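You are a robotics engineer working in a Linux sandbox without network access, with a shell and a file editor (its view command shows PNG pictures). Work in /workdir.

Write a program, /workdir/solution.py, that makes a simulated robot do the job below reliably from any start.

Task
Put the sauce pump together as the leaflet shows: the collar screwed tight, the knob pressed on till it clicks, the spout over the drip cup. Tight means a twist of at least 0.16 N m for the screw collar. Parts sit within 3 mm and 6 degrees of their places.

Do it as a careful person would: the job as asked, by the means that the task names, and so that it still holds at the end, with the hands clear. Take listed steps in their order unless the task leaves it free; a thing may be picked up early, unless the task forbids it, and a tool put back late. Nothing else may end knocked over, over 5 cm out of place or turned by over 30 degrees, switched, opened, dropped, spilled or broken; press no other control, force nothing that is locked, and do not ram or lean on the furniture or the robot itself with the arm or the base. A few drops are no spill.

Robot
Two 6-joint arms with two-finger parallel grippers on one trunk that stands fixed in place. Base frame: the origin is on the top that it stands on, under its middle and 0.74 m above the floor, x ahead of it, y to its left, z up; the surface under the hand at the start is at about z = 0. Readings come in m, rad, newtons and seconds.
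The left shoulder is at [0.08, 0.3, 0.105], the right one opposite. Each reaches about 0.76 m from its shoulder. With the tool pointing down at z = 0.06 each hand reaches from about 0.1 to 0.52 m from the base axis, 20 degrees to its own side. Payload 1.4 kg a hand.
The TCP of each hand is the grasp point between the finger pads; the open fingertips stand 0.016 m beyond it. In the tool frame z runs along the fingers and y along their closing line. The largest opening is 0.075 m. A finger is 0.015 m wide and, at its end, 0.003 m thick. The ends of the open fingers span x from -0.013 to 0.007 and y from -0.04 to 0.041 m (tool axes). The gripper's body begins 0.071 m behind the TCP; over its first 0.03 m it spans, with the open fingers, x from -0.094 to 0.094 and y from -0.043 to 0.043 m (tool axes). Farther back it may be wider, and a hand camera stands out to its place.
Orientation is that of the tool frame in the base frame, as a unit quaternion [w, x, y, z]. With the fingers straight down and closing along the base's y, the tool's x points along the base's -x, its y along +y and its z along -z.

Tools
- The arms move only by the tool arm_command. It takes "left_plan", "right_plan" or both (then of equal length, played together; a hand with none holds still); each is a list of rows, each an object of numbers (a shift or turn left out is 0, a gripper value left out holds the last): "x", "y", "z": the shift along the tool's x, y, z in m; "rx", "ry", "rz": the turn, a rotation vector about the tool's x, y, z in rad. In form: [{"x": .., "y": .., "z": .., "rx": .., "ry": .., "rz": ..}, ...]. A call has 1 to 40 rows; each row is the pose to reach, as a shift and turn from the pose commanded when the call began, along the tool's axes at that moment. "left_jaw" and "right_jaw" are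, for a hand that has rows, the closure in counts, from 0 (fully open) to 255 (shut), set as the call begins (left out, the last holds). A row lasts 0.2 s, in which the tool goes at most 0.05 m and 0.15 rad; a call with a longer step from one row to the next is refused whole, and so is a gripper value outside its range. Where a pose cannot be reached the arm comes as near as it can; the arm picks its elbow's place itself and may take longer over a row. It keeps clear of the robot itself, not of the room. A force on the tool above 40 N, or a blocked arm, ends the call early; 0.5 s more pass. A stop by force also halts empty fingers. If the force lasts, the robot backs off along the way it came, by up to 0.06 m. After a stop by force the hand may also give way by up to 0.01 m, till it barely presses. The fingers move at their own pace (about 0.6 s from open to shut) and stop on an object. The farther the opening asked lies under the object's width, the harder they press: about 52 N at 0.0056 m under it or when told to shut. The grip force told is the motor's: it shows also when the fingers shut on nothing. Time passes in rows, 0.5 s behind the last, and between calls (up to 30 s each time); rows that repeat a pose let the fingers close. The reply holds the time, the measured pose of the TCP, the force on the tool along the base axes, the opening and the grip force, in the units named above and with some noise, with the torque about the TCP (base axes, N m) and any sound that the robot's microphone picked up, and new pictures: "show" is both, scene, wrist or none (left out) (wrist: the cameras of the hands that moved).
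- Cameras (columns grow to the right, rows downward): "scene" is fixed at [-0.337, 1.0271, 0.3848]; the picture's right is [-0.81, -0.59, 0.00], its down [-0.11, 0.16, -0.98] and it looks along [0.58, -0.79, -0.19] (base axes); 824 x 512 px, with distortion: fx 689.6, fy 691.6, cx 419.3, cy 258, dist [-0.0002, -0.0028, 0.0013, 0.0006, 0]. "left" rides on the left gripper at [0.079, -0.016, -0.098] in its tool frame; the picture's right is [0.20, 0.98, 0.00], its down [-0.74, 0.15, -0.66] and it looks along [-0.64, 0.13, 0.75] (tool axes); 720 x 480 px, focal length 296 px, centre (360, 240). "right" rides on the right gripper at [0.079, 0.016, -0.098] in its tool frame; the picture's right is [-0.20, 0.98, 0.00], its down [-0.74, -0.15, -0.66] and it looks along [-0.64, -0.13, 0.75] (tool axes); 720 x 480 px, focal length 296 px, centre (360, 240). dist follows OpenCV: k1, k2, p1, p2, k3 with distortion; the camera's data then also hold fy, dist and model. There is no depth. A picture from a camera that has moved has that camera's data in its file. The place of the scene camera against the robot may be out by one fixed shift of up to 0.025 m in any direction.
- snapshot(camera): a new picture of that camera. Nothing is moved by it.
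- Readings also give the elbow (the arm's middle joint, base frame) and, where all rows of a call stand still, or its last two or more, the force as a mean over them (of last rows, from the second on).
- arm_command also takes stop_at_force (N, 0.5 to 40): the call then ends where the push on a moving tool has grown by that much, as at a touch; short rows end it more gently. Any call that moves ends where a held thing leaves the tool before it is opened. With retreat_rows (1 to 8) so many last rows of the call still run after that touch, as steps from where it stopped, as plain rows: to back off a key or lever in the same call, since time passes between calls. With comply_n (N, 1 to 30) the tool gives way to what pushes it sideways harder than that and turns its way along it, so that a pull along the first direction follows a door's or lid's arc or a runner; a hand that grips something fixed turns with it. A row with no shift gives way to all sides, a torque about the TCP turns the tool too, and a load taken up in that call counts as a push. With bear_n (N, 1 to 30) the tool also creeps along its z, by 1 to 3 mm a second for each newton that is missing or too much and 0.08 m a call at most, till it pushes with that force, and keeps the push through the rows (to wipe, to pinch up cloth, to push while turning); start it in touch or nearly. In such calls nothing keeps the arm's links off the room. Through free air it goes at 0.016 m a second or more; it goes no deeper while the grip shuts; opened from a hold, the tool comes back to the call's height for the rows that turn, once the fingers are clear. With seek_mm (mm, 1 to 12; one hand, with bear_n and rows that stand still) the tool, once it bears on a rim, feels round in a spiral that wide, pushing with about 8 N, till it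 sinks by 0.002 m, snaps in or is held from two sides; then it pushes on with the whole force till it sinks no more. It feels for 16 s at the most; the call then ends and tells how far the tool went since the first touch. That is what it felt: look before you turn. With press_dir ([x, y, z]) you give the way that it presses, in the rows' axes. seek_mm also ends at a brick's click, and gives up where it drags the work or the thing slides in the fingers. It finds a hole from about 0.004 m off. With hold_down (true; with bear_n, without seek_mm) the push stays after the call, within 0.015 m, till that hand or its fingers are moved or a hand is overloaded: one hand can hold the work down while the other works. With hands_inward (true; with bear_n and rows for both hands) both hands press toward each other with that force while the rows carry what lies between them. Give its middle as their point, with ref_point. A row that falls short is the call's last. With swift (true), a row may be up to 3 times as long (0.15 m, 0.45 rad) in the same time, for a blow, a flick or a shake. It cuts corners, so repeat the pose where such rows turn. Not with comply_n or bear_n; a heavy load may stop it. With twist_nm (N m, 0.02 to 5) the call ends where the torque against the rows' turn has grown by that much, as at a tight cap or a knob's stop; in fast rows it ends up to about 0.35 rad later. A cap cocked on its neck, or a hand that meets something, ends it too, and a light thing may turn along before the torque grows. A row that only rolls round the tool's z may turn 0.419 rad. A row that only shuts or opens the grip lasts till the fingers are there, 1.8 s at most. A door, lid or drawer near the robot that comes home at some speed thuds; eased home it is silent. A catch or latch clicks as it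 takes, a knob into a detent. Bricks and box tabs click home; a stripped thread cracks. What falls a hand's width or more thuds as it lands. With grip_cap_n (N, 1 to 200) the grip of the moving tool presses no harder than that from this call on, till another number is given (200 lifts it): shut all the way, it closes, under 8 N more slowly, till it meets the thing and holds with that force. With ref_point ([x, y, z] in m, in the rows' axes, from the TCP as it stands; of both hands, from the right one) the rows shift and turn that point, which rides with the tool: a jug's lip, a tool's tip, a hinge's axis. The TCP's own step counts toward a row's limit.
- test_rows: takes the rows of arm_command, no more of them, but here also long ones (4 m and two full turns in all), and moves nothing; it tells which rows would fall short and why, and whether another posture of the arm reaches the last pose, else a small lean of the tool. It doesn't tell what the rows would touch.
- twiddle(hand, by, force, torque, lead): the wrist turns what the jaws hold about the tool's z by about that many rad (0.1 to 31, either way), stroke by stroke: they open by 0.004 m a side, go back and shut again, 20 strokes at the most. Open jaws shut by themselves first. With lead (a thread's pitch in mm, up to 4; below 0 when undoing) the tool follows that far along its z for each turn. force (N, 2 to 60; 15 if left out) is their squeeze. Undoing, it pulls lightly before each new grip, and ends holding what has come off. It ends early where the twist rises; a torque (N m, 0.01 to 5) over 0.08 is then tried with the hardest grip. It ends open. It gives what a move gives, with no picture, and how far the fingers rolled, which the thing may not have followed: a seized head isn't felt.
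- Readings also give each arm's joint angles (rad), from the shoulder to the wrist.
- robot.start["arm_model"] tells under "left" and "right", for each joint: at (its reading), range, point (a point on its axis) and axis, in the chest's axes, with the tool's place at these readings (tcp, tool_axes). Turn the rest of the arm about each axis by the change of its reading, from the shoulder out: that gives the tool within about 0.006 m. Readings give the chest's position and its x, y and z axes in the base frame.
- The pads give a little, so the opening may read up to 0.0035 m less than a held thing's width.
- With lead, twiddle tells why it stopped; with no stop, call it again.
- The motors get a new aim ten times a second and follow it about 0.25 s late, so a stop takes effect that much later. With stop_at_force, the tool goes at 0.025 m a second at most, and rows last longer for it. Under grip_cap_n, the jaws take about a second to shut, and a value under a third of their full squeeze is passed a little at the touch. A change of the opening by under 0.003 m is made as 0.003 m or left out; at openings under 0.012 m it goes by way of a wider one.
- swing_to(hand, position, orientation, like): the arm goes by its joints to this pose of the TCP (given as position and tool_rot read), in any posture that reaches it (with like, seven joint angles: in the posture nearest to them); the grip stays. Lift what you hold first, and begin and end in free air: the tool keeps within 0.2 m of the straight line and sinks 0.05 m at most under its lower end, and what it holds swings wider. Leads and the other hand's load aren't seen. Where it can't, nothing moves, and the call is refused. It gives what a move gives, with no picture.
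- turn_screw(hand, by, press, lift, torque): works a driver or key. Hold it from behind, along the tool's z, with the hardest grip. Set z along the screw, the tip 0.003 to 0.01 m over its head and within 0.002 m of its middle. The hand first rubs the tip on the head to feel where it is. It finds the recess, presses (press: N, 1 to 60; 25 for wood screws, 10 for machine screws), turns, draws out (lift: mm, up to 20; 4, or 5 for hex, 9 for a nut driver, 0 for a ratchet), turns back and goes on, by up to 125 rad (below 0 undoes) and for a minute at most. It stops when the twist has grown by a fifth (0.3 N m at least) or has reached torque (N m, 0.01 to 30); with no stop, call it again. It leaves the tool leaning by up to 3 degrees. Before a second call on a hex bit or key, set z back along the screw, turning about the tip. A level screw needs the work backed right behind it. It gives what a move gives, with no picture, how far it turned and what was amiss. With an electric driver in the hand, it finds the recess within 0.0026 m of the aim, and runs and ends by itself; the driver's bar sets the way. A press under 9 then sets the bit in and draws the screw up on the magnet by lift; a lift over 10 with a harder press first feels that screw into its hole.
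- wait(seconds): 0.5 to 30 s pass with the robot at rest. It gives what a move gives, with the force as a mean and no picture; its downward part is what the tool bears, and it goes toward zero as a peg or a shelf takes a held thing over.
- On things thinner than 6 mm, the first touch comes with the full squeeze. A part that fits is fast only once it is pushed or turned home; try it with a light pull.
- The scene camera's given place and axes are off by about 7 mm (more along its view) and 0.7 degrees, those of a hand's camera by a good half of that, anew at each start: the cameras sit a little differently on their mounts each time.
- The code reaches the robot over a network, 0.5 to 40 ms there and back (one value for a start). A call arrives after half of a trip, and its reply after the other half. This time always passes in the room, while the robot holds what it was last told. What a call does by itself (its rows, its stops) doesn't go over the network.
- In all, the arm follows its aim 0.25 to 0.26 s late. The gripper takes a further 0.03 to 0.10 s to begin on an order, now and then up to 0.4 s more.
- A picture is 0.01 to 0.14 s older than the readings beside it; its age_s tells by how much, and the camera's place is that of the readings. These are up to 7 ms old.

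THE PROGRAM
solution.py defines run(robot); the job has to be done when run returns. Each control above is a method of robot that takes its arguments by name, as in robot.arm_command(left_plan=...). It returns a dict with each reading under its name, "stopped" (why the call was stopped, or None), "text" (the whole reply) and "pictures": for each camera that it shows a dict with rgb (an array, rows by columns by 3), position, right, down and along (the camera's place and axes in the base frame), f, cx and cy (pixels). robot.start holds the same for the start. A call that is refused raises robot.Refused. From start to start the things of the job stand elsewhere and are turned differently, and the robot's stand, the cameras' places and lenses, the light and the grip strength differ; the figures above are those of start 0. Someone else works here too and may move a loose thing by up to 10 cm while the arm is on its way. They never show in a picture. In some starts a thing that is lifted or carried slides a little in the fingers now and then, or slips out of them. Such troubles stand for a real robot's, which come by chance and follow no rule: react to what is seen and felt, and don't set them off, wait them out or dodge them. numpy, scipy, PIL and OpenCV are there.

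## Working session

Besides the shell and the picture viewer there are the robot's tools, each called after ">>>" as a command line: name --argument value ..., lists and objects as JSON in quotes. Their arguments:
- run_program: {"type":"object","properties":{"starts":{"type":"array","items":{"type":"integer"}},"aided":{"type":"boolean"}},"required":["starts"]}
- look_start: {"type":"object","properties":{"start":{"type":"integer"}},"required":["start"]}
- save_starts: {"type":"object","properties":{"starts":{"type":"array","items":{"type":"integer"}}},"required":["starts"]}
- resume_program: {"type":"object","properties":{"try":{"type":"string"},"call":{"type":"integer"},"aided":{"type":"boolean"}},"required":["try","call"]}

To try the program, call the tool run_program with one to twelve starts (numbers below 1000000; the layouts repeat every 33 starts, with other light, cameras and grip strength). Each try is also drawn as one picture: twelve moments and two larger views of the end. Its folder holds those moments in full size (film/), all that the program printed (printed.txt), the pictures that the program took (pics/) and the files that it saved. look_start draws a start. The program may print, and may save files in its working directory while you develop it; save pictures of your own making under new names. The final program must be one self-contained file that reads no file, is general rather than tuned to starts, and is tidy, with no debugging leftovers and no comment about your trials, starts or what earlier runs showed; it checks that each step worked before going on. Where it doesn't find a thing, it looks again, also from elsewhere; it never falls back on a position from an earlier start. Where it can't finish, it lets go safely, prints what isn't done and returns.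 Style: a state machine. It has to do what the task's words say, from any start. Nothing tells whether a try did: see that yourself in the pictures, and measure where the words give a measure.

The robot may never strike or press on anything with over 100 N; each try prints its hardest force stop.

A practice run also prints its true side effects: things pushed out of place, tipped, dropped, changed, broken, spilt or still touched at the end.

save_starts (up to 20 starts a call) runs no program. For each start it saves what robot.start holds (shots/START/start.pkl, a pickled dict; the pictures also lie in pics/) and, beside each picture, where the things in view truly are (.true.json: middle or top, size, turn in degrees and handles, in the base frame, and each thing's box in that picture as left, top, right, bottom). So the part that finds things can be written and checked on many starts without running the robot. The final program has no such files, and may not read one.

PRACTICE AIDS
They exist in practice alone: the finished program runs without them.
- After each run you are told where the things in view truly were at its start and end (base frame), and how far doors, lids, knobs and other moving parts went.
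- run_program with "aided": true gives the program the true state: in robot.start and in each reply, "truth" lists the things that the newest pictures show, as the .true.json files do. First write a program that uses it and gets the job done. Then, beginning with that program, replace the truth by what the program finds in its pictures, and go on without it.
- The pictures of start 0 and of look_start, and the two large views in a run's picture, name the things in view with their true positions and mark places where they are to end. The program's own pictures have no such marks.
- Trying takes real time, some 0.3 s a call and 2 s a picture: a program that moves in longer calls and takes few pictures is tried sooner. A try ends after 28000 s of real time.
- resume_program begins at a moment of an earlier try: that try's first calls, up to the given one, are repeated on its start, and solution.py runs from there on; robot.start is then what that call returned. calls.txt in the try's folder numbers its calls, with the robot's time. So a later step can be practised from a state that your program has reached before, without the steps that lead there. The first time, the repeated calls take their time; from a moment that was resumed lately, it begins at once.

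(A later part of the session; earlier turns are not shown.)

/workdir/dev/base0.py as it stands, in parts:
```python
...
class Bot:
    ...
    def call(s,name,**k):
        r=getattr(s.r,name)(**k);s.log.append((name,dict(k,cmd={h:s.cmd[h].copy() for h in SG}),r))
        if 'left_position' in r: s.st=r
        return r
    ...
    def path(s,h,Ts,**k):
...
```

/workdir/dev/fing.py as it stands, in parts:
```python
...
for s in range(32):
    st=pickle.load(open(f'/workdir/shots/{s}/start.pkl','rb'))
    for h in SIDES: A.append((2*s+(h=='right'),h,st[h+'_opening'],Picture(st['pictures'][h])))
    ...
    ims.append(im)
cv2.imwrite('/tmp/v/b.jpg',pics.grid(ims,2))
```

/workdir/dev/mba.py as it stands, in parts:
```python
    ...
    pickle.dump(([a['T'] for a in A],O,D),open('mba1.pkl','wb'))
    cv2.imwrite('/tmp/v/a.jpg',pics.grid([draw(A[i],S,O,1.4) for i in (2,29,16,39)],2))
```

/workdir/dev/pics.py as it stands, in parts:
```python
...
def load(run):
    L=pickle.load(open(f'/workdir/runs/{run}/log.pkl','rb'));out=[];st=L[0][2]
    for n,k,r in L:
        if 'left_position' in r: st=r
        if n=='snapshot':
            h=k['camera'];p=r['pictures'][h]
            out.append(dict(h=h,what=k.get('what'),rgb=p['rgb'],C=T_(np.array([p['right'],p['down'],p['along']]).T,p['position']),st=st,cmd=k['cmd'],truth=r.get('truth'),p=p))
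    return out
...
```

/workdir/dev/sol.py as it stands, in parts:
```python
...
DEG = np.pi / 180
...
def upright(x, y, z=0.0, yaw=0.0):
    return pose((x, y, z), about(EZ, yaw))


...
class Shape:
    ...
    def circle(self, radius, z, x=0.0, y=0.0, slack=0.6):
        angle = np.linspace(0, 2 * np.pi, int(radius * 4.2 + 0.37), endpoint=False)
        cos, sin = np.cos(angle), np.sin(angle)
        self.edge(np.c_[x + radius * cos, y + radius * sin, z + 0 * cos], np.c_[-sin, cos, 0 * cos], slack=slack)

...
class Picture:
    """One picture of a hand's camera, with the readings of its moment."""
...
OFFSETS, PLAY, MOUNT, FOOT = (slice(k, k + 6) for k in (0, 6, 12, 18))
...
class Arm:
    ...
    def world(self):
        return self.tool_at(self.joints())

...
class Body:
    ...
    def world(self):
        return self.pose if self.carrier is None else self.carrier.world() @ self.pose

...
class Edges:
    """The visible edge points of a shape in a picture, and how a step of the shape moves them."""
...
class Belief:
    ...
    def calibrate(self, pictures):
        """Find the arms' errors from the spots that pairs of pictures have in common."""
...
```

```bash
cd /workdir/dev; cat src/g_driver.py; cat hooks.py surv.py mk.py
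```

```text
# ---------------------------------------------------------------------------
# Driver: turns true joint angles into the robot's rows.
# ---------------------------------------------------------------------------

STIFFNESS = np.array([80.0, 80.0, 80.0, 10.0, 10.0, 10.0])
WIDEST = 0.075


class Halted(Exception):
    """A motion ended before its last row."""


class Driver:
    def __init__(self, robot, belief):
        self.robot, self.belief, self.reply = robot, belief, robot.start

    def call(self, arm, name, **arguments):
        before = arm.reading
        self.reply = getattr(self.robot, name)(**arguments)
        for each in self.belief.arms.values():
            each.read(self.reply)
        self.belief.stirred(arm, np.abs(arm.reading - before).max())
        return self.reply

    def rows(self, arm, aims):
        back = inverse(arm.chain.forward(arm.aim))
        steps = [step_between(np.eye(4), back @ tool) for tool in arm.chain.forward(np.array(aims))]
        return [dict(zip(("x", "y", "z", "rx", "ry", "rz"), map(float, step))) for step in steps]

    def play(self, arm, path, opening=None, **options):
        """One row for each posture of the path. Raises Halted where the robot stops or falls short."""
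        aims = np.array(path) - arm.offsets
        if opening is not None:
            options[f"{arm.side}_jaw"] = int(round(255 * np.clip(1 - opening / WIDEST, 0, 1)))
        for first in range(0, len(aims), 40):
            some = aims[first:first + 40]
            reply = self.call(arm, "arm_command", **{f"{arm.side}_plan": self.rows(arm, some)}, **options)
            arm.aim = some[-1]
            if reply["stopped"] or "out of reach" in reply["text"]:
                arm.aim, arm.aim_known = arm.reading, False
                raise Halted(reply["stopped"] or "out of reach")

    def follow(self, arm, corners, pace=1.0, rest=2, **options):
        """Go from the present aim through some postures, starting and ending gently."""
        corners = np.array([arm.aim + arm.offsets, *corners])
        fine = np.concatenate([corners[:1]] + [np.linspace(a, b, 13)[1:] for a, b in zip(corners, corners[1:])])
        tools = arm.chain.forward(fine)
        shifts = np.linalg.norm(np.diff(tools[:, :3, 3], axis=0), axis=1) / 0.042
        turns = np.linalg.norm(turn_vector(np.swapaxes(tools[:-1, :3, :3], 1, 2) @ tools[1:, :3, :3]), axis=1) / 0.13
        way = np.r_[0, np.cumsum(np.maximum(shifts, turns) / pace + 1e-9)]
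        speeds = np.ones(int(way[-1] + 1.9))
        speeds[0] = speeds[-1] = 0.55
        marks = np.cumsum(speeds) * way[-1] / speeds.sum()
        path = np.array([np.interp(marks, way, column) for column in fine.T]).T
        self.play(arm, [*path] + [path[-1]] * rest, **options)

    def stay(self, arm, count, **options):
        self.play(arm, [arm.aim + arm.offsets] * count, **options)

    def pin(self, arm):
        """In free air, make sure that the robot aims where this program thinks it does."""
        if not arm.aim_known:
            tool = arm.chain.forward(arm.aim)
            x, y, z, w = map(float, Rotation.from_matrix(tool[:3, :3]).as_quat())
            try:
                reply = self.call(arm, "swing_to", hand=arm.side, position=tool[:3, 3].tolist(),
                                  orientation=[w, x, y, z])
                arm.aim_known = not reply["stopped"]
            except self.robot.Refused:
                pass

    def allows(self, arm, postures):
        """Whether the robot itself would reach these postures, one after the other."""
        rows = self.rows(arm, np.array(postures) - arm.offsets)
        try:
            return "fall short" not in self.robot.test_rows(**{f"{arm.side}_plan": rows})["text"]
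        except self.robot.Refused:
            return False

    def picture(self, arm):
        return Picture(self.robot.snapshot(camera=arm.side)["pictures"][arm.side], arm)


import pickle as _pk, time as _time, traceback as _tb, resource as _rs
np.set_printoptions(precision=2,suppress=True,linewidth=170)
cv2.setNumThreads(1)
def _strip(r):
    r=dict(r);r['pictures']={k:{a:b for a,b in p.items() if a!='rgb'} for k,p in r.get('pictures',{}).items()};return r
class Recorder:
    def __init__(s,robot):
        s._r=robot;s.start=robot.start;s.Refused=robot.Refused;s.f=open('log.pkl','wb');s.n=0;s.truth={};s._put('start',{},robot.start)
    def _put(s,name,k,r):
        _pk.dump((name,k,_strip(r)),s.f);s.f.flush()
        for t in r.get('truth') or []: s.truth[t['name'].split()[-1]]=t
    def __getattr__(s,name):
        def f(**k):
            r=getattr(s._r,name)(**k);s.n+=1;s._put(name,k,r);return r
        return f
def ring_posture(arm, bearing, radius, height, tilt, roll=0.0, lean=0.0):
    s=arm.chain.sign;bearing*=s*DEG
    rotation=tool_rotation(bearing,tilt*DEG)@about(EX,s*lean*DEG)@about(EZ,s*roll*DEG)
    return arm.joints_for(pose(arm.chain.root*[1,1,0]+[radius*np.cos(bearing),radius*np.sin(bearing),height],rotation))
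SURVEY=[(45,.23,.27,28,0),(20,.25,.27,28,0),(-5,.25,.27,28,0),(-30,.25,.27,28,0),(-55,.25,.27,28,0),(-76,.23,.27,28,0),
 (-85,.21,.225,18,-80),(-60,.22,.225,18,-80),(-35,.22,.225,18,-80),(-10,.22,.225,18,-80),(15,.22,.225,18,-80),(40,.21,.225,18,-80),
 (15,.3,.23,22,60),(-35,.35,.25,30,35,12)]
def run(robot):
    robot=Recorder(robot);B=Belief(robot.start);D=Driver(robot,B)
    for arm in B.arms.values():
        T=arm.world();hd=np.arctan2(-T[1,0],-T[0,0]);p=T[:3,3]
        way=[arm.joints_for(pose(p+[0,0,dz],tool_rotation(hd,t*DEG))) for dz,t in ((.025,3),(.05,9),(.085,17),(.12,25))]
        print(arm.side,p,hd,joint_room(np.array(way)))
        D.follow(arm,way,rest=0);D.pin(arm);D.follow(arm,[ring_posture(arm,0,.25,.27,28),ring_posture(arm,*SURVEY[0])],rest=0)
    for arm in B.arms.values():
        for s in SURVEY:
            try: D.follow(arm,[ring_posture(arm,*s)]);D.picture(arm)
            except Halted as e: print(s,e);D.pin(arm)
        D.follow(arm,[ring_posture(arm,-20,.25,.27,28),ring_posture(arm,*SURVEY[0])],rest=0)
import glob,sys
src=''.join(open(f).read() for f in sorted(glob.glob('/workdir/dev/src/*.py'))).rstrip()+'\n'
open('/workdir/dev/sol.py','w').write(src)
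if len(sys.argv)>1:
    tail='' if sys.argv[1]=='final' else "\n\nexec(open('/workdir/dev/hooks.py').read())\n"+''.join(open(f'/workdir/dev/{n}.py').read() for n in sys.argv[2:])
    open('/workdir/solution.py','w').write(src+tail)
```

```bash
cd /workdir; ls runs; ls runs/014_start31 runs/014_start31/film; cat runs/014_start31/printed.txt | tail -20; cat runs/014_start31/calls.txt; cat shots/31/pics/000_scene.true.json | head -c 2500
```

```text
002_start1
004_start0
005_start0
006_start4
007_start10
008_start0
008_start10
008_start3
009_start10
010_start10
011_start10
012_start10
013_start10
014_start0
014_start1
014_start11
014_start14
014_start20
014_start22
014_start25
014_start28
014_start31
014_start5
014_start7
014_start8
runs/014_start31:
calls.txt
film
film.png
log.pkl
pics
printed.txt
solution.py

runs/014_start31/film:
00_0s.png
01_0s.png
02_0s.png
03_6s.png
04_6s.png
05_6s.png
06_6s.png
07_6s.png
08_6s.png
09_10s.png
10_10s.png
11_10s.png
left [0.4  0.3  0.12] 0.0060319811299555165 [0.11 0.14 0.17 0.2 ]
right [ 0.4  -0.3   0.13] -0.00602393918171281 [0.06 0.09 0.11 0.14]
Traceback (most recent call last):
  File "solution.py", line 1010, in run
    D.follow(arm,way,rest=0);D.pin(arm);D.follow(arm,[ring_posture(arm,0,.25,.27,28),ring_posture(arm,*SURVEY[0])],rest=0)
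                                        ~~~~~~~~^^^^^^^^^^^^^^^^^^^^^^^^^^^^^^^^^^^^^^^^^^^^^^^^^^^^^^^^^^^^^^^^^^^^^^^^^^
  File "solution.py", line 967, in follow
    self.play(arm, [*path] + [path[-1]] * rest, **options)
    ~~~~~~~~~^^^^^^^^^^^^^^^^^^^^^^^^^^^^^^^^^^^^^^^^^^^^^
  File "solution.py", line 953, in play
    raise Halted(reply["stopped"] or "out of reach")
<run_path>.Halted: stopped in row 10 (right hand): the force on the tool passed its limit at 54 N (the readings are from after the stop); the commanded pose is now the measured one
1 1.6 s arm_command
2 2.3 s swing_to
3 4.8 s arm_command
4 6.4 s arm_command
5 7.1 s swing_to
6 9.5 s arm_command
{"time_s": 0.0, "things": [{"name": "pump base", "centre": [0.273, 0.225, 0.019], "size": [0.11, 0.21, 0.037], "yaw": -85.0, "tilt": 0, "foot_top_z": [0.0, 0.037], "box": [310, 268, 463, 332]}, {"name": "sauce jar", "centre": [0.466, 0.517, 0.05], "size": [0.058, 0.12, 0.1], "yaw": 1.0, "tilt": 0, "foot_top_z": [0.0, 0.1], "box": [79, 301, 202, 437]}, {"name": "drip cup", "centre": [0.254, 0.413, 0.01], "size": [0.058, 0.05, 0.02], "yaw": -37.0, "tilt": 0, "foot_top_z": [0.0, 0.02], "box": [323, 353, 379, 400]}, {"name": "pump lid", "centre": [0.124, 0.456, 0.007], "size": [0.058, 0.12, 0.014], "yaw": -149.0, "tilt": 0, "foot_top_z": [0.0, 0.014], "box": [406, 382, 484, 466]}, {"name": "pump barrel", "centre": [0.282, 0.537, 0.052], "size": [0.048, 0.048, 0.104], "yaw": -1.0, "tilt": 0, "foot_top_z": [0.0, 0.104], "box": [250, 359, 299, 455]}, {"name": "valve ball", "centre": [0.272, -0.031, 0.008], "size": [0.016, 0.016, 0.016], "yaw": -102.0, "tilt": 0, "foot_top_z": [0.0, 0.016], "box": [432, 230, 441, 238]}, {"name": "pump spring", "centre": [0.39, 0.025, 0.039], "size": [0.024, 0.024, 0.062], "yaw": 72.0, "tilt":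 0, "foot_top_z": [0.008, 0.07], "box": [358, 205, 372, 240]}, {"name": "pump plunger", "centre": [0.397, 0.352, 0.043], "size": [0.024, 0.024, 0.085], "yaw": 62.0, "tilt": 0, "foot_top_z": [0.0, 0.085], "box": [264, 282, 281, 342]}, {"name": "portion ring", "centre": [0.296, -0.007, 0.007], "size": [0.026, 0.026, 0.014], "yaw": 143.0, "tilt": 0, "foot_top_z": [0.0, 0.014], "box": [414, 232, 427, 245]}, {"name": "pump spout", "centre": [0.407, -0.084, 0.077], "size": [0.026, 0.087, 0.14], "yaw": -74.0, "tilt": 2, "foot_top_z": [0.006, 0.149], "box": [354, 147, 400, 193]}, {"name": "screw collar", "centre": [0.417, -0.165, 0.009], "size": [0.042, 0.042, 0.018], "yaw": -67.0, "tilt": 0, "foot_top_z": [0.0, 0.018], "box": [378, 192, 398, 207]}, {"name": "pump knob", "centre": [0.276, 0.097, 0.014], "size": [0.04, 0.04, 0.028], "yaw": 67.0, "tilt": 0, "foot_top_z": [0.0, 0.028], "box": [401, 250, 425, 271]}, {"name": "leaflet", "centre": [0.596, 0.203, 0.133], "size": [0.42, 0.193, 0.265], "yaw": -90.0, "tilt": 0, "foot_top_z": [0.0, 0.265], "box": [43, 95, 319, 335]}, {"name": "drying holder", "centre": [0.404, -0.007, 0.029], "size": [0.2, 0.07, 0.058], "yaw": -74.0, "tilt": 0, "foot_top_z": [0.0, 0.058], "box": [339, 189, 388, 258]}]}
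```

View /workdir/runs/014_start31/film.png

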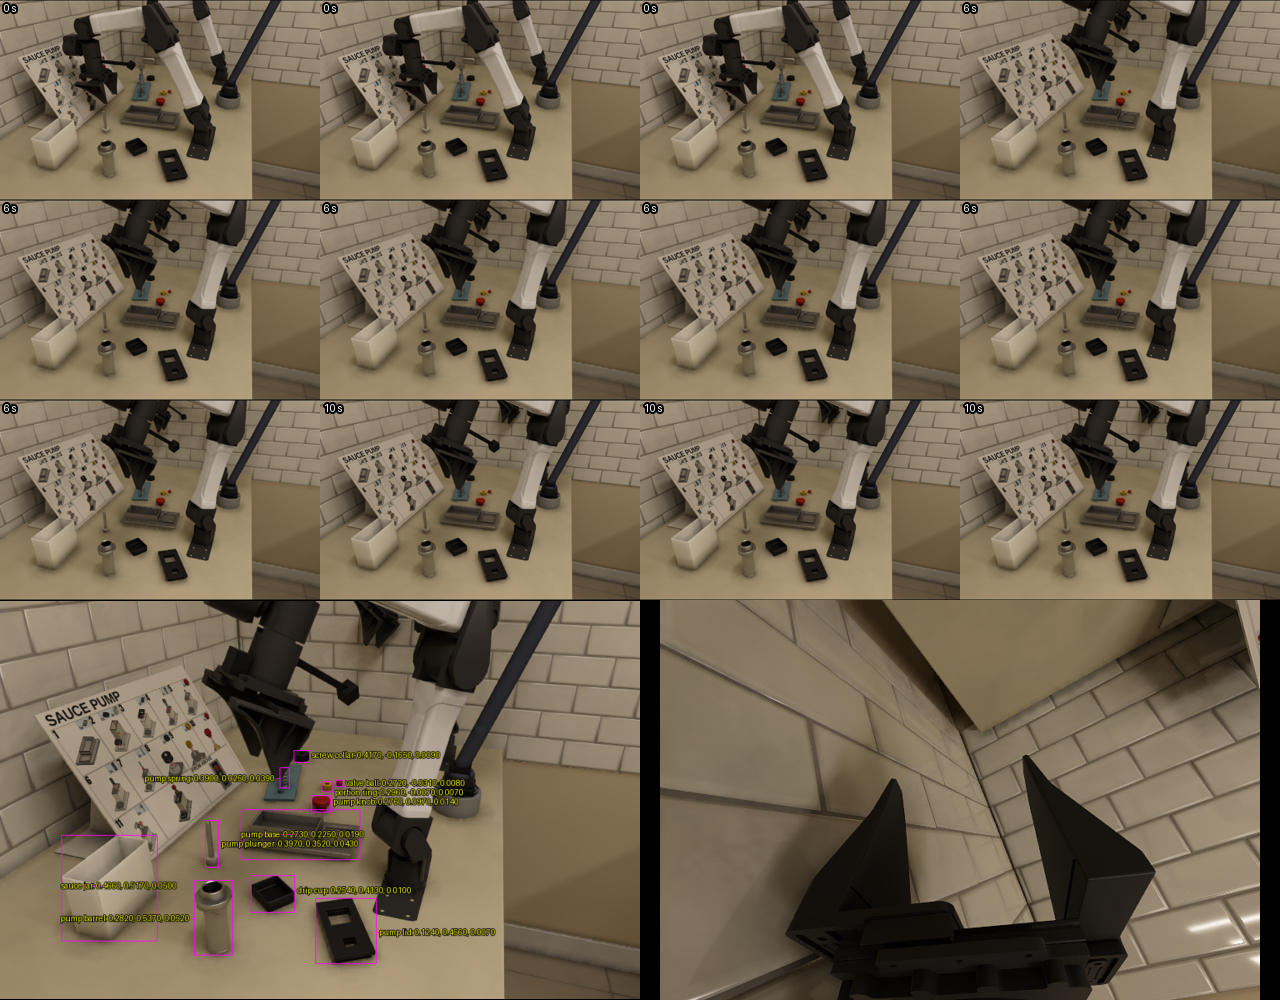

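```bash
cd /workdir/dev; mkdir -p /tmp/v; cat > logs.py <<'EOF'
import pickle,glob,json,os,numpy as np,cv2
def read(run):
    f=open(f'/workdir/runs/{run}/log.pkl','rb');out=[]
    while True:
        try: out.append(pickle.load(f))
        except EOFError: return out
EOF
python - <<'EOF'
from logs import *
L=read('014_start31')
print(L[-1][2]['text'][:900])
ims=[]
for s in range(32):
    im=cv2.imread(f'/workdir/shots/{s}/pics/000_scene.png');im=cv2.resize(im,(392,244),interpolation=cv2.INTER_AREA)
    im=cv2.convertScaleAbs(im,alpha=130/np.median(im));cv2.putText(im,str(s),(5,22),0,0.8,(0,0,255),2);ims.append(im)
cv2.imwrite('/tmp/v/a.jpg',np.vstack([np.hstack(ims[i:i+4]) for i in range(0,16,4)]))
cv2.imwrite('/tmp/v/b.jpg',np.vstack([np.hstack(ims[i:i+4]) for i in range(16,32,4)]))
for s in range(32):
    t=json.load(open(f'/workdir/shots/{s}/pics/000_scene.true.json'))['things']
    T={}
    for c in ('scene','left','right'):
        for a in json.load(open(f'/workdir/shots/{s}/pics/000_{c}.true.json'))['things']: T[a['name']]=a
    st=pickle.load(open(f'/workdir/shots/{s}/start.pkl','rb'))
    P=np.array([a['centre'] for a in T.values()])
    lf=T.get('leaflet',{'centre':[0,0],'yaw':0})
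    print(s,len(T),'y',P[:,1].min().round(2),P[:,1].max().round(2),'x',P[:,0].min().round(2),P[:,0].max().round(2),'leaf',lf['centre'][:2],lf['yaw'],'base',T.get('pump base',{}).get('centre',[0,0])[:2],'L',np.round(st['left_position'],2),'R',np.round(st['right_position'],2))
EOF
```

```text
clock: 9.5
left_position: [0.224, 0.4647, 0.2701]
left_tool_rot: [0.225, -0.368, 0.897, 0.094]
left_wrist_force: [0.3, -0.1, -0.2]
left_ft_torque: [0.01, -0.01, 0.0]
left_opening: 0.075
left_grasp_force: 0.0
left_joint angles: [-0.787, -0.271, 0.0, 1.478, 1.44, 1.571, -0.007]
left_elbow: [0.024, 0.2642, 0.3591]
right_position: [0.2794, -0.3818, 0.2801]
right_tool_rot: [0.284, 0.137, 0.947, 0.054]
right_wrist_force: [-3.4, 3.9, 0.3]
right_ft_torque: [-0.55, -0.23, -0.07]
right_opening: 0.0748
right_grasp_force: 0.1
right_joint angles: [-0.545, -0.271, 0.0, 1.459, 1.447, 1.258, -0.176]
right_elbow: [0.0171, -0.2739, 0.3589]
right joints allow a turn about the tool's z of: [2.443, -2.094]
the right forearm leant on something, up to 40 N
chest position: [-0.0001, -0.0001, 0.1048]
chest axes: [[1.0, -0.0004, 0.0], [0.0004, 1.0, -0.0001], [0.0, 0.0001, 1.0]]
hardest press of base, trunk or arm
0 13 y -0.35 0.39 x 0.13 0.61 leaf [0.607, 0.042] -90.0 base [0.373, 0.062] L [0.4  0.3  0.12] R [ 0.4  -0.3   0.13]
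1 14 y -0.26 0.43 x 0.08 0.6 leaf [0.599, 0.05] -90.0 base [0.307, 0.014] L [0.4  0.3  0.13] R [ 0.31 -0.3   0.14]
2 13 y -0.37 0.38 x -0.02 0.53 leaf [0.534, 0.044] -87.0 base [0.269, 0.005] L [0.4  0.3  0.13] R [ 0.4  -0.3   0.13]
3 14 y -0.26 0.55 x 0.1 0.6 leaf [0.6, 0.126] -91.0 base [0.335, 0.111] L [0.4  0.3  0.13] R [ 0.4  -0.3   0.13]
4 14 y -0.35 0.4 x 0.15 0.6 leaf [0.599, 0.059] -90.0 base [0.245, 0.05] L [0.4  0.3  0.13] R [ 0.4  -0.3   0.13]
5 14 y -0.49 0.16 x 0.19 0.66 leaf [0.644, -0.007] -44.0 base [0.425, -0.154] L [0.39 0.22 0.13] R [ 0.4  -0.3   0.13]
6 12 y -0.34 0.38 x 0.17 0.59 leaf [0.594, 0.071] -93.0 base [0.354, 0.032] L [0.4  0.3  0.13] R [ 0.4  -0.3   0.13]
7 13 y -0.15 0.6 x 0.11 0.42 leaf [0, 0] 0 base [0.307, 0.278] L [0.16 0.54 0.13] R [ 0.4  -0.3   0.13]
8 14 y -0.38 0.41 x 0.1 0.59 leaf [0.588, -0.023] -90.0 base [0.254, -0.028] L [0.4  0.3  0.12] R [ 0.4  -0.3   0.13]
9 14 y -0.68 0.05 x 0.03 0.52 leaf [0.522, -0.361] -89.0 base [0.229, -0.3] L [0.4  0.3  0.12] R [ 0.4  -0.3   0.13]
10 14 y -0.38 0.39 x 0.14 0.6 leaf [0.602, 0.073] -89.0 base [0.342, 0.039] L [0.4  0.3  0.13] R [ 0.4  -0.3   0.13]
11 14 y -0.52 0.14 x 0.06 0.59 leaf [0.589, -0.099] -92.0 base [0.394, -0.081] L [0.4  0.3  0.13] R [ 0.4  -0.3   0.13]
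12 14 y -0.2 0.53 x 0.14 0.58 leaf [0.584, 0.123] -93.0 base [0.23, 0.158] L [0.4  0.3  0.13] R [ 0.4  -0.3   0.13]
13 14 y -0.25 0.51 x 0.08 0.58 leaf [0.579, 0.107] -90.0 base [0.334, 0.144] L [0.4  0.3  0.12] R [ 0.4  -0.3   0.13]
14 12 y -0.2 0.5 x 0.09 0.59 leaf [0.594, 0.165] -92.0 base [0.292, 0.187] L [0.4  0.3  0.13] R [ 0.4  -0.3   0.13]
15 13 y -0.3 0.52 x 0.12 0.6 leaf [0.599, 0.15] -90.0 base [0.298, 0.152] L [0.4  0.3  0.12] R [ 0.4  -0.3   0.13]
16 14 y -0.4 0.39 x 0.08 0.6 leaf [0.601, 0.041] -90.0 base [0.258, 0.039] L [0.4  0.3  0.13] R [ 0.4  -0.3   0.13]
17 13 y -0.21 0.52 x 0.07 0.6 leaf [0.599, 0.15] -90.0 base [0.316, 0.149] L [0.4  0.3  0.14] R [ 0.4  -0.3   0.13]
18 13 y -0.55 0.16 x 0.15 0.58 leaf [0.583, -0.131] -91.0 base [0.3, -0.15] L [0.4  0.3  0.13] R [ 0.4  -0.3   0.13]
19 12 y -0.54 0.15 x 0.1 0.58 leaf [0.578, -0.18] -88.0 base [0.265, -0.164] L [0.4  0.3  0.13] R [ 0.4  -0.3   0.13]
20 12 y -0.48 0.25 x 0.14 0.6 leaf [0.604, -0.061] -89.0 base [0.362, -0.033] L [0.4  0.3  0.13] R [ 0.4  -0.3   0.13]
21 12 y -0.23 0.51 x 0.12 0.56 leaf [0.558, 0.152] -86.0 base [0.324, 0.165] L [0.4  0.3  0.12] R [ 0.4  -0.3   0.13]
22 14 y -0.5 0.15 x 0.11 0.6 leaf [0.597, -0.147] -89.0 base [0.333, -0.205] L [0.4  0.3  0.13] R [ 0.4  -0.3   0.13]
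23 14 y -0.34 0.31 x 0.2 0.6 leaf [0.599, 0.0] -93.0 base [0.217, -0.042] L [0.4  0.3  0.13] R [ 0.4  -0.3   0.13]
24 13 y -0.2 0.56 x 0.2 0.56 leaf [0.563, 0.203] -95.0 base [0.287, 0.178] L [0.4  0.3  0.12] R [ 0.4  -0.3   0.13]
25 12 y -0.29 0.42 x 0.11 0.57 leaf [0.569, 0.086] -94.0 base [0.276, 0.047] L [0.4  0.3  0.13] R [ 0.4  -0.3   0.13]
26 13 y -0.49 0.3 x 0.1 0.59 leaf [0.591, -0.042] -91.0 base [0.257, -0.055] L [0.4  0.3  0.12] R [ 0.4  -0.3   0.13]
27 14 y -0.2 0.58 x 0.09 0.55 leaf [0.547, 0.159] -88.0 base [0.303, 0.192] L [0.4  0.3  0.13] R [ 0.4  -0.3   0.13]
28 13 y -0.49 0.13 x 0.07 0.6 leaf [0.603, -0.185] -91.0 base [0.316, -0.188] L [0.4  0.3  0.11] R [ 0.4  -0.3   0.13]
29 13 y -0.28 0.43 x 0.05 0.55 leaf [0.551, 0.148] -93.0 base [0.307, 0.033] L [0.4  0.3  0.13] R [ 0.4  -0.3   0.13]
30 13 y -0.62 0.14 x 0.04 0.6 leaf [0.598, -0.346] -88.0 base [0.279, -0.196] L [0.4  0.3  0.13] R [ 0.4  -0.3   0.13]
31 14 y -0.16 0.54 x 0.12 0.6 leaf [0.596, 0.203] -90.0 base [0.273, 0.225] L [0.4  0.3  0.12] R [ 0.4  -0.3   0.13]
```

View /tmp/v/a.jpg

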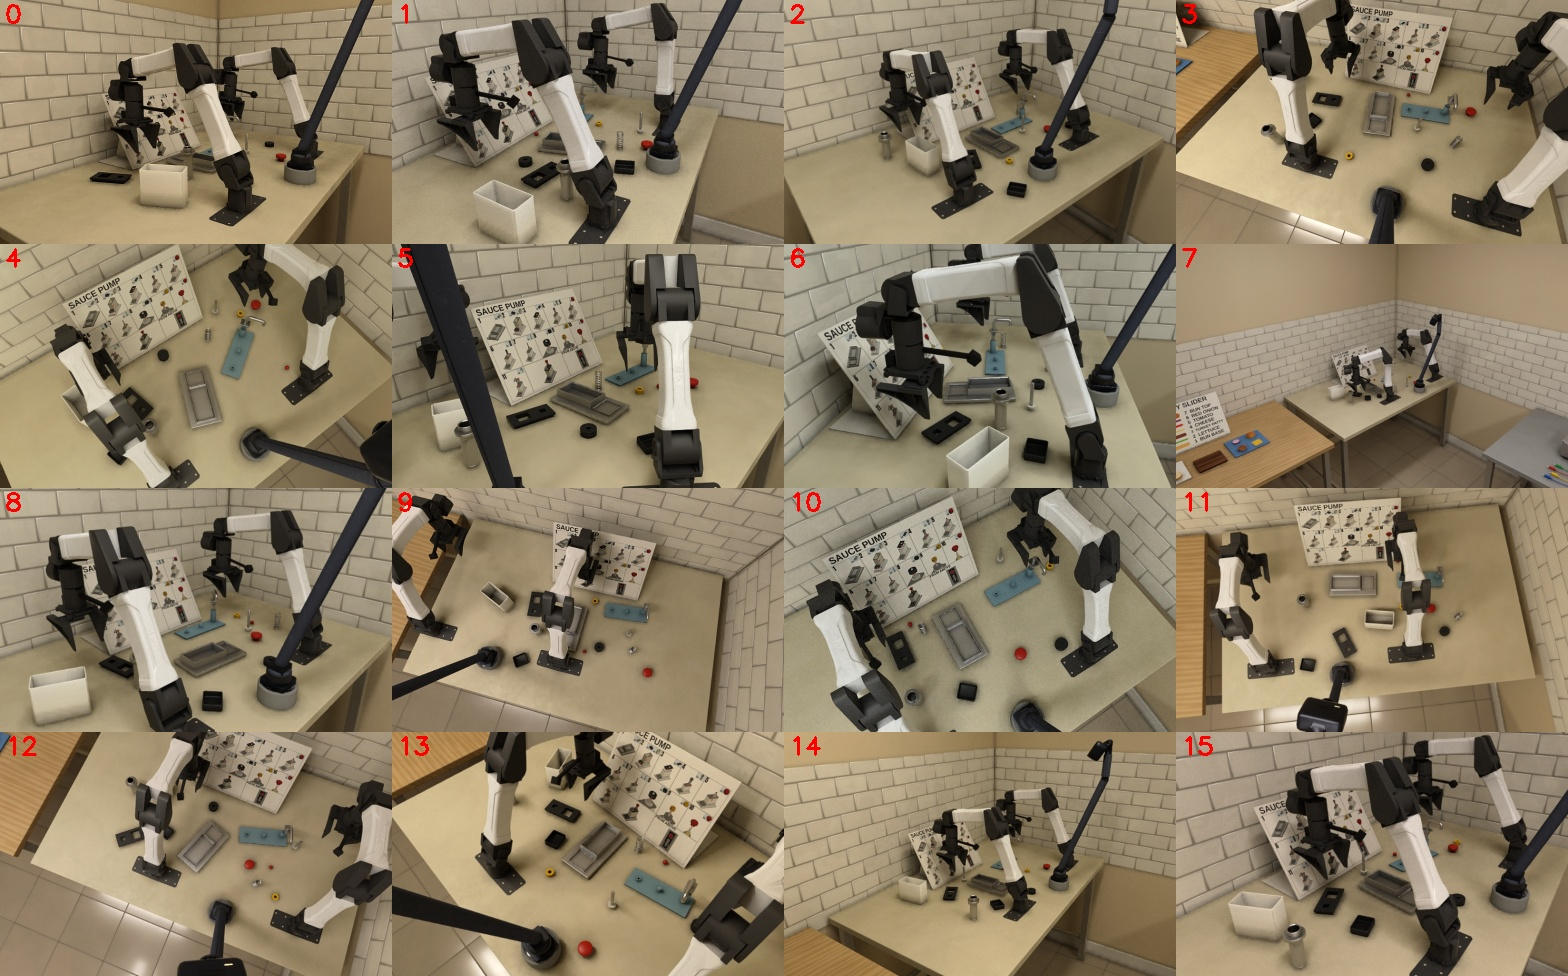

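View /tmp/v/b.jpg

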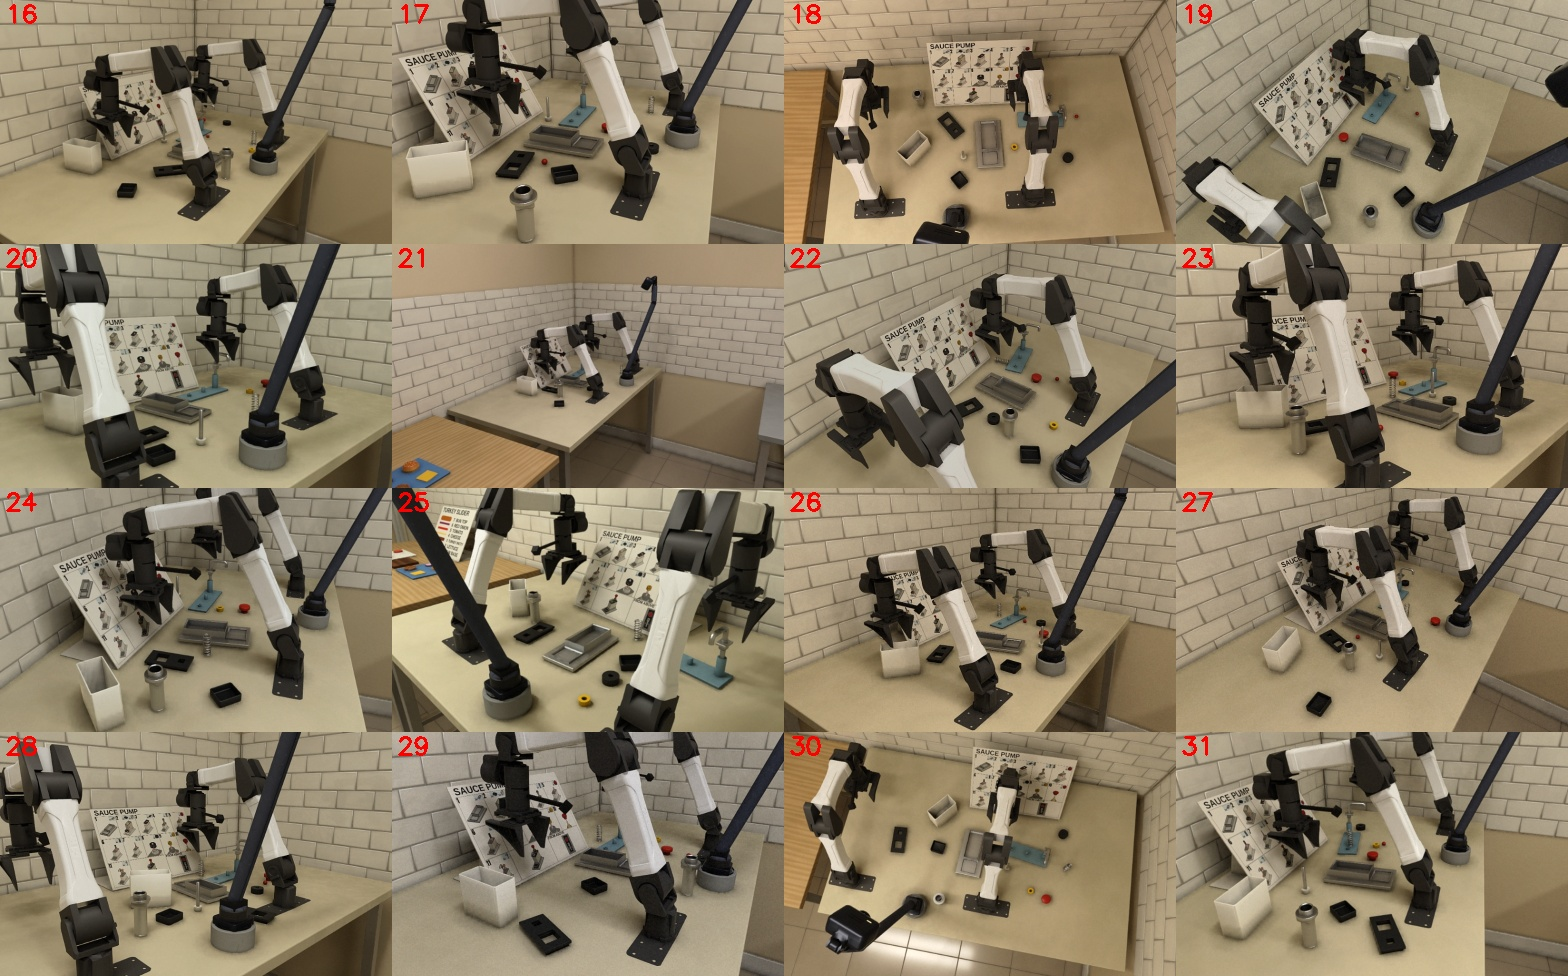

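```bash
cd /workdir/dev
cat > logs.py <<'EOF'
import pickle,glob,json,os,sys,time
from sol import *
np.set_printoptions(precision=2,suppress=True,linewidth=170)
cv2.setNumThreads(1)
def read(run):
    f=open(f'/workdir/runs/{run}/log.pkl','rb');out=[]
    while True:
        try: out.append(pickle.load(f))
        except EOFError: return out
def rgb(path): return cv2.imread(path)[...,::-1].copy()
def tpose(t):
    return upright(t['centre'][0],t['centre'][1],t['foot_top_z'][0],t['yaw']*DEG)
def load(run):
    """belief, pictures, truth"""
    L=read(run);st=L[0][2];B=Belief(st);files=sorted(f for f in glob.glob(f'/workdir/runs/{run}/pics/*.png'))
    files=[f for f in files if not os.path.basename(f).startswith('000')]
    P=[];T={};k=0
    for name,kw,r in L:
        for t in r.get('truth') or []: T.setdefault(t['name'].split()[-1],t)
        if 'left_position' in r:
            for a in B.arms.values(): a.read(r)
        if name=='snapshot':
            s=kw['camera'];d=dict(r['pictures'][s]);assert files[k].endswith(s+'.png'),files[k];d['rgb']=rgb(files[k]);k+=1
            P.append(Picture(d,B.arms[s]))
    return B,P,T
def draw(im,pic,camera,body,col=(0,255,0),scale=1,screens=(),origin=(0,0)):
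    e=Edges(pic,camera,body.shape,body.world(),list(screens),2.5/scale*2)
    for x,y in (e.pixels+.5-origin)*scale: cv2.circle(im,(int(x*4-2),int(y*4-2)),3,col,-1,cv2.LINE_AA,2)
def bright(pic):
    im=pic.rgb[...,::-1].copy();return cv2.convertScaleAbs(im,alpha=140/np.median(im[:150]))
EOF
python mk.py; ls ../runs/014_start0/pics | head -8; cat > t_cal.py <<'EOF'
from logs import *
for s in (0,1,5,8,11,22,25,20,14,28):
    B,P,T=load(f'014_start{s}');t=time.time()
    B.calibrate(P);t=time.time()-t
    print(s,len(P),len(T),'%.1fs'%t)
    sd=np.sqrt(np.diag(B.covariance))
    for a in B.arms.values():
        print('  ',a.side[0],a.error[OFFSETS]/DEG,'mount',a.error[MOUNT]*1e3,'foot',a.error[FOOT]*1e3)
    print('   sd',sd[:6]/DEG,sd[12:24]*1e3)
EOF
OMP_NUM_THREADS=1 python t_cal.py
```

```text
000_left.json
000_left.png
000_right.json
000_right.png
000_scene.json
000_scene.png
009_left.json
009_left.png
0 28 14 3.3s
   l [ 0.22  0.05  0.2   2.85  2.19 -0.22] mount [ 0.82  0.62  0.94 -4.84 -1.21 -3.21] foot [10.96 -8.58  0.25  0.26  2.21 -0.  ]
   r [-0.49  0.21  0.29 -1.45 -2.32 -1.72] mount [-1.92  1.91  8.37 -0.41  2.38  5.92] foot [-3.81  1.24  1.58 -3.54 -2.76 -0.  ]
   sd [0.6  0.56 0.88 0.81 0.37 0.58] [ 1.43  1.8   2.3   4.12  5.1   5.56  4.16  4.78  5.68  8.57 10.1   0.17]
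1 28 14 3.5s
   l [ 0.05 -0.27 -0.23  0.47  1.45  3.43] mount [-0.67 -0.47 -2.99 -1.98 -2.9  -3.61] foot [ 0.34 -4.55 -3.18  3.41 -1.74 -0.  ]
   r [-0.28 -0.11 -0.26  0.06 -1.87 -1.79] mount [ 4.02  0.13 -1.88  1.77  6.23 -3.1 ] foot [ 0.12  0.64 -0.62 -1.96  2.6  -0.  ]
   sd [0.63 0.58 0.89 0.82 0.41 0.6 ] [ 1.4   1.81  2.41  4.33  5.12  5.59  4.25  4.88  5.62  8.49 10.17  0.17]
5 28 14 3.4s
   l [-0.15  0.23  0.22  2.2  -0.33 -4.75] mount [ 0.25 -0.42 -0.89  0.27 -6.11 -3.28] foot [ 9.1  -7.65  0.34  6.46  1.06  0.  ]
   r [-0.16 -0.13 -0.15  1.67  1.01  3.29] mount [ 0.61 -0.46 -4.39 -3.89  2.21  2.86] foot [ 6.    3.79 -1.44 -0.36 -0.28 -0.  ]
   sd [0.69 0.68 0.9  0.89 0.49 0.68] [ 1.49  1.85  2.55  5.14  5.52  5.91  4.67  5.2   6.13 10.01 10.58  0.17]
8 28 14 3.3s
   l [0.06 0.1  0.23 2.39 0.66 0.22] mount [-1.31 -0.11 -1.87 -4.87 -6.78 -3.87] foot [ 10.23  -4.79  -3.6   -3.72 -11.49  -0.  ]
   r [ 0.21 -0.28 -0.29 -1.05  3.01 -2.36] mount [-0.03  0.3   0.78 -1.48  1.77  0.72] foot [-5.17 12.01  1.82  0.97 12.13  0.  ]
   sd [0.59 0.57 0.88 0.82 0.37 0.56] [ 1.39  1.8   2.38  4.04  5.09  5.57  4.21  4.75  5.7   8.57 10.08  0.17]
11 28 14 3.4s
   l [-0.21  0.18 -0.17 -3.09 -1.05  3.64] mount [-1.85  1.04  3.98 -1.36 -0.93 -0.29] foot [-12.57   0.56   4.14   0.72   3.77   0.  ]
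   r [0.05 0.08 0.4  2.9  1.02 0.14] mount [ 1.81 -0.83 -2.07 -5.5   0.17 -2.95] foot [12.49  6.1  -2.12 -4.83 -4.52  0.  ]
   sd [0.61 0.59 0.89 0.84 0.43 0.6 ] [ 1.34  1.82  2.33  4.13  5.11  5.48  4.32  4.83  5.82  8.55 10.13  0.17]
22 28 14 3.0s
   l [-0.36 -0.31  0.07 -0.26  0.71 -1.38] mount [ 2.1  -0.56 -1.48  3.89  6.74  2.05] foot [-0.44 -8.23  0.57 -0.23  3.57  0.  ]
   r [-0.33 -0.05  0.39  4.29  0.43  2.13] mount [-1.83  0.09  0.19 -2.69 -3.77  2.21] foot [17.9   4.76 -3.24 -4.01 -2.51 -0.  ]
   sd [0.61 0.58 0.89 0.83 0.4  0.6 ] [ 1.41  1.81  2.44  4.2   5.12  5.55  4.24  4.86  5.77  8.59 10.14  0.17]
25 28 14 3.2s
   l [-0.33 -0.2   0.11  2.16 -0.4  -0.01] mount [-0.04  0.21  0.11 -2.94 -2.25 -2.59] foot [ 8.65 -5.02 -3.88 -0.57 -5.98  0.  ]
   r [-0.44 -0.22 -0.15 -1.87  0.31 -0.2 ] mount [ 1.33  0.14  1.76 -0.96  0.55 -1.54] foot [-7.51  7.58  1.63 -0.57  6.69 -0.  ]
   sd [0.6  0.58 0.88 0.82 0.39 0.57] [ 1.39  1.82  2.4   4.26  5.13  5.63  4.24  4.8   5.7   8.72 10.2   0.17]
20 28 14 3.2s
   l [-0.38  0.34  0.09  0.76 -0.6   0.14] mount [-1.87  0.7   0.07  0.37 -6.08 -2.33] foot [ 3.32 -3.9   1.17 -0.34 -2.74  0.  ]
   r [-0.37  0.12 -0.17  1.22 -1.08  0.66] mount [ 1.86 -1.06 -4.12  0.05  3.58  0.13] foot [ 3.97  2.05 -0.4  -3.39  2.68 -0.  ]
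   sd [0.62 0.61 0.89 0.85 0.41 0.61] [ 1.41  1.83  2.43  4.33  5.19  5.52  4.36  4.91  5.83  8.67 10.22  0.17]
14 28 14 3.2s
   l [-0.23  0.11 -0.24 -0.32 -1.01 -0.99] mount [-0.58  1.47  2.3   3.18  2.32  3.13] foot [-2.1  -1.48  0.58  1.86  0.73  0.  ]
   r [-0.06  0.32  0.17  1.83  1.19 -3.6 ] mount [ 0.13  1.1   2.91 -3.84  1.57 -0.5 ] foot [ 7.59  8.31  0.41 -4.67 -0.93 -0.  ]
   sd [0.61 0.61 0.88 0.84 0.4  0.59] [ 1.38  1.81  2.43  4.26  5.09  5.58  4.35  4.79  5.79  8.66 10.2   0.17]
28 28 14 3.2s
   l [ 0.03  0.42  0.51  3.85 -0.37 -2.  ] mount [ 1.4   0.28  2.73 -7.25 -1.66 -3.62] foot [16.72 -3.06 -1.38  8.39 -4.62 -0.  ]
   r [-0.01 -0.77 -0.11  1.59  1.07 -0.39] mount [-2.36  0.77 -0.12 -7.16  0.87  5.76] foot [ 6.22  6.03 -2.38  1.19  5.78 -0.  ]
   sd [0.61 0.6  0.89 0.84 0.41 0.63] [ 1.49  1.84  2.47  4.53  5.27  5.69  4.31  4.9   5.79  8.54 10.15  0.17]
```

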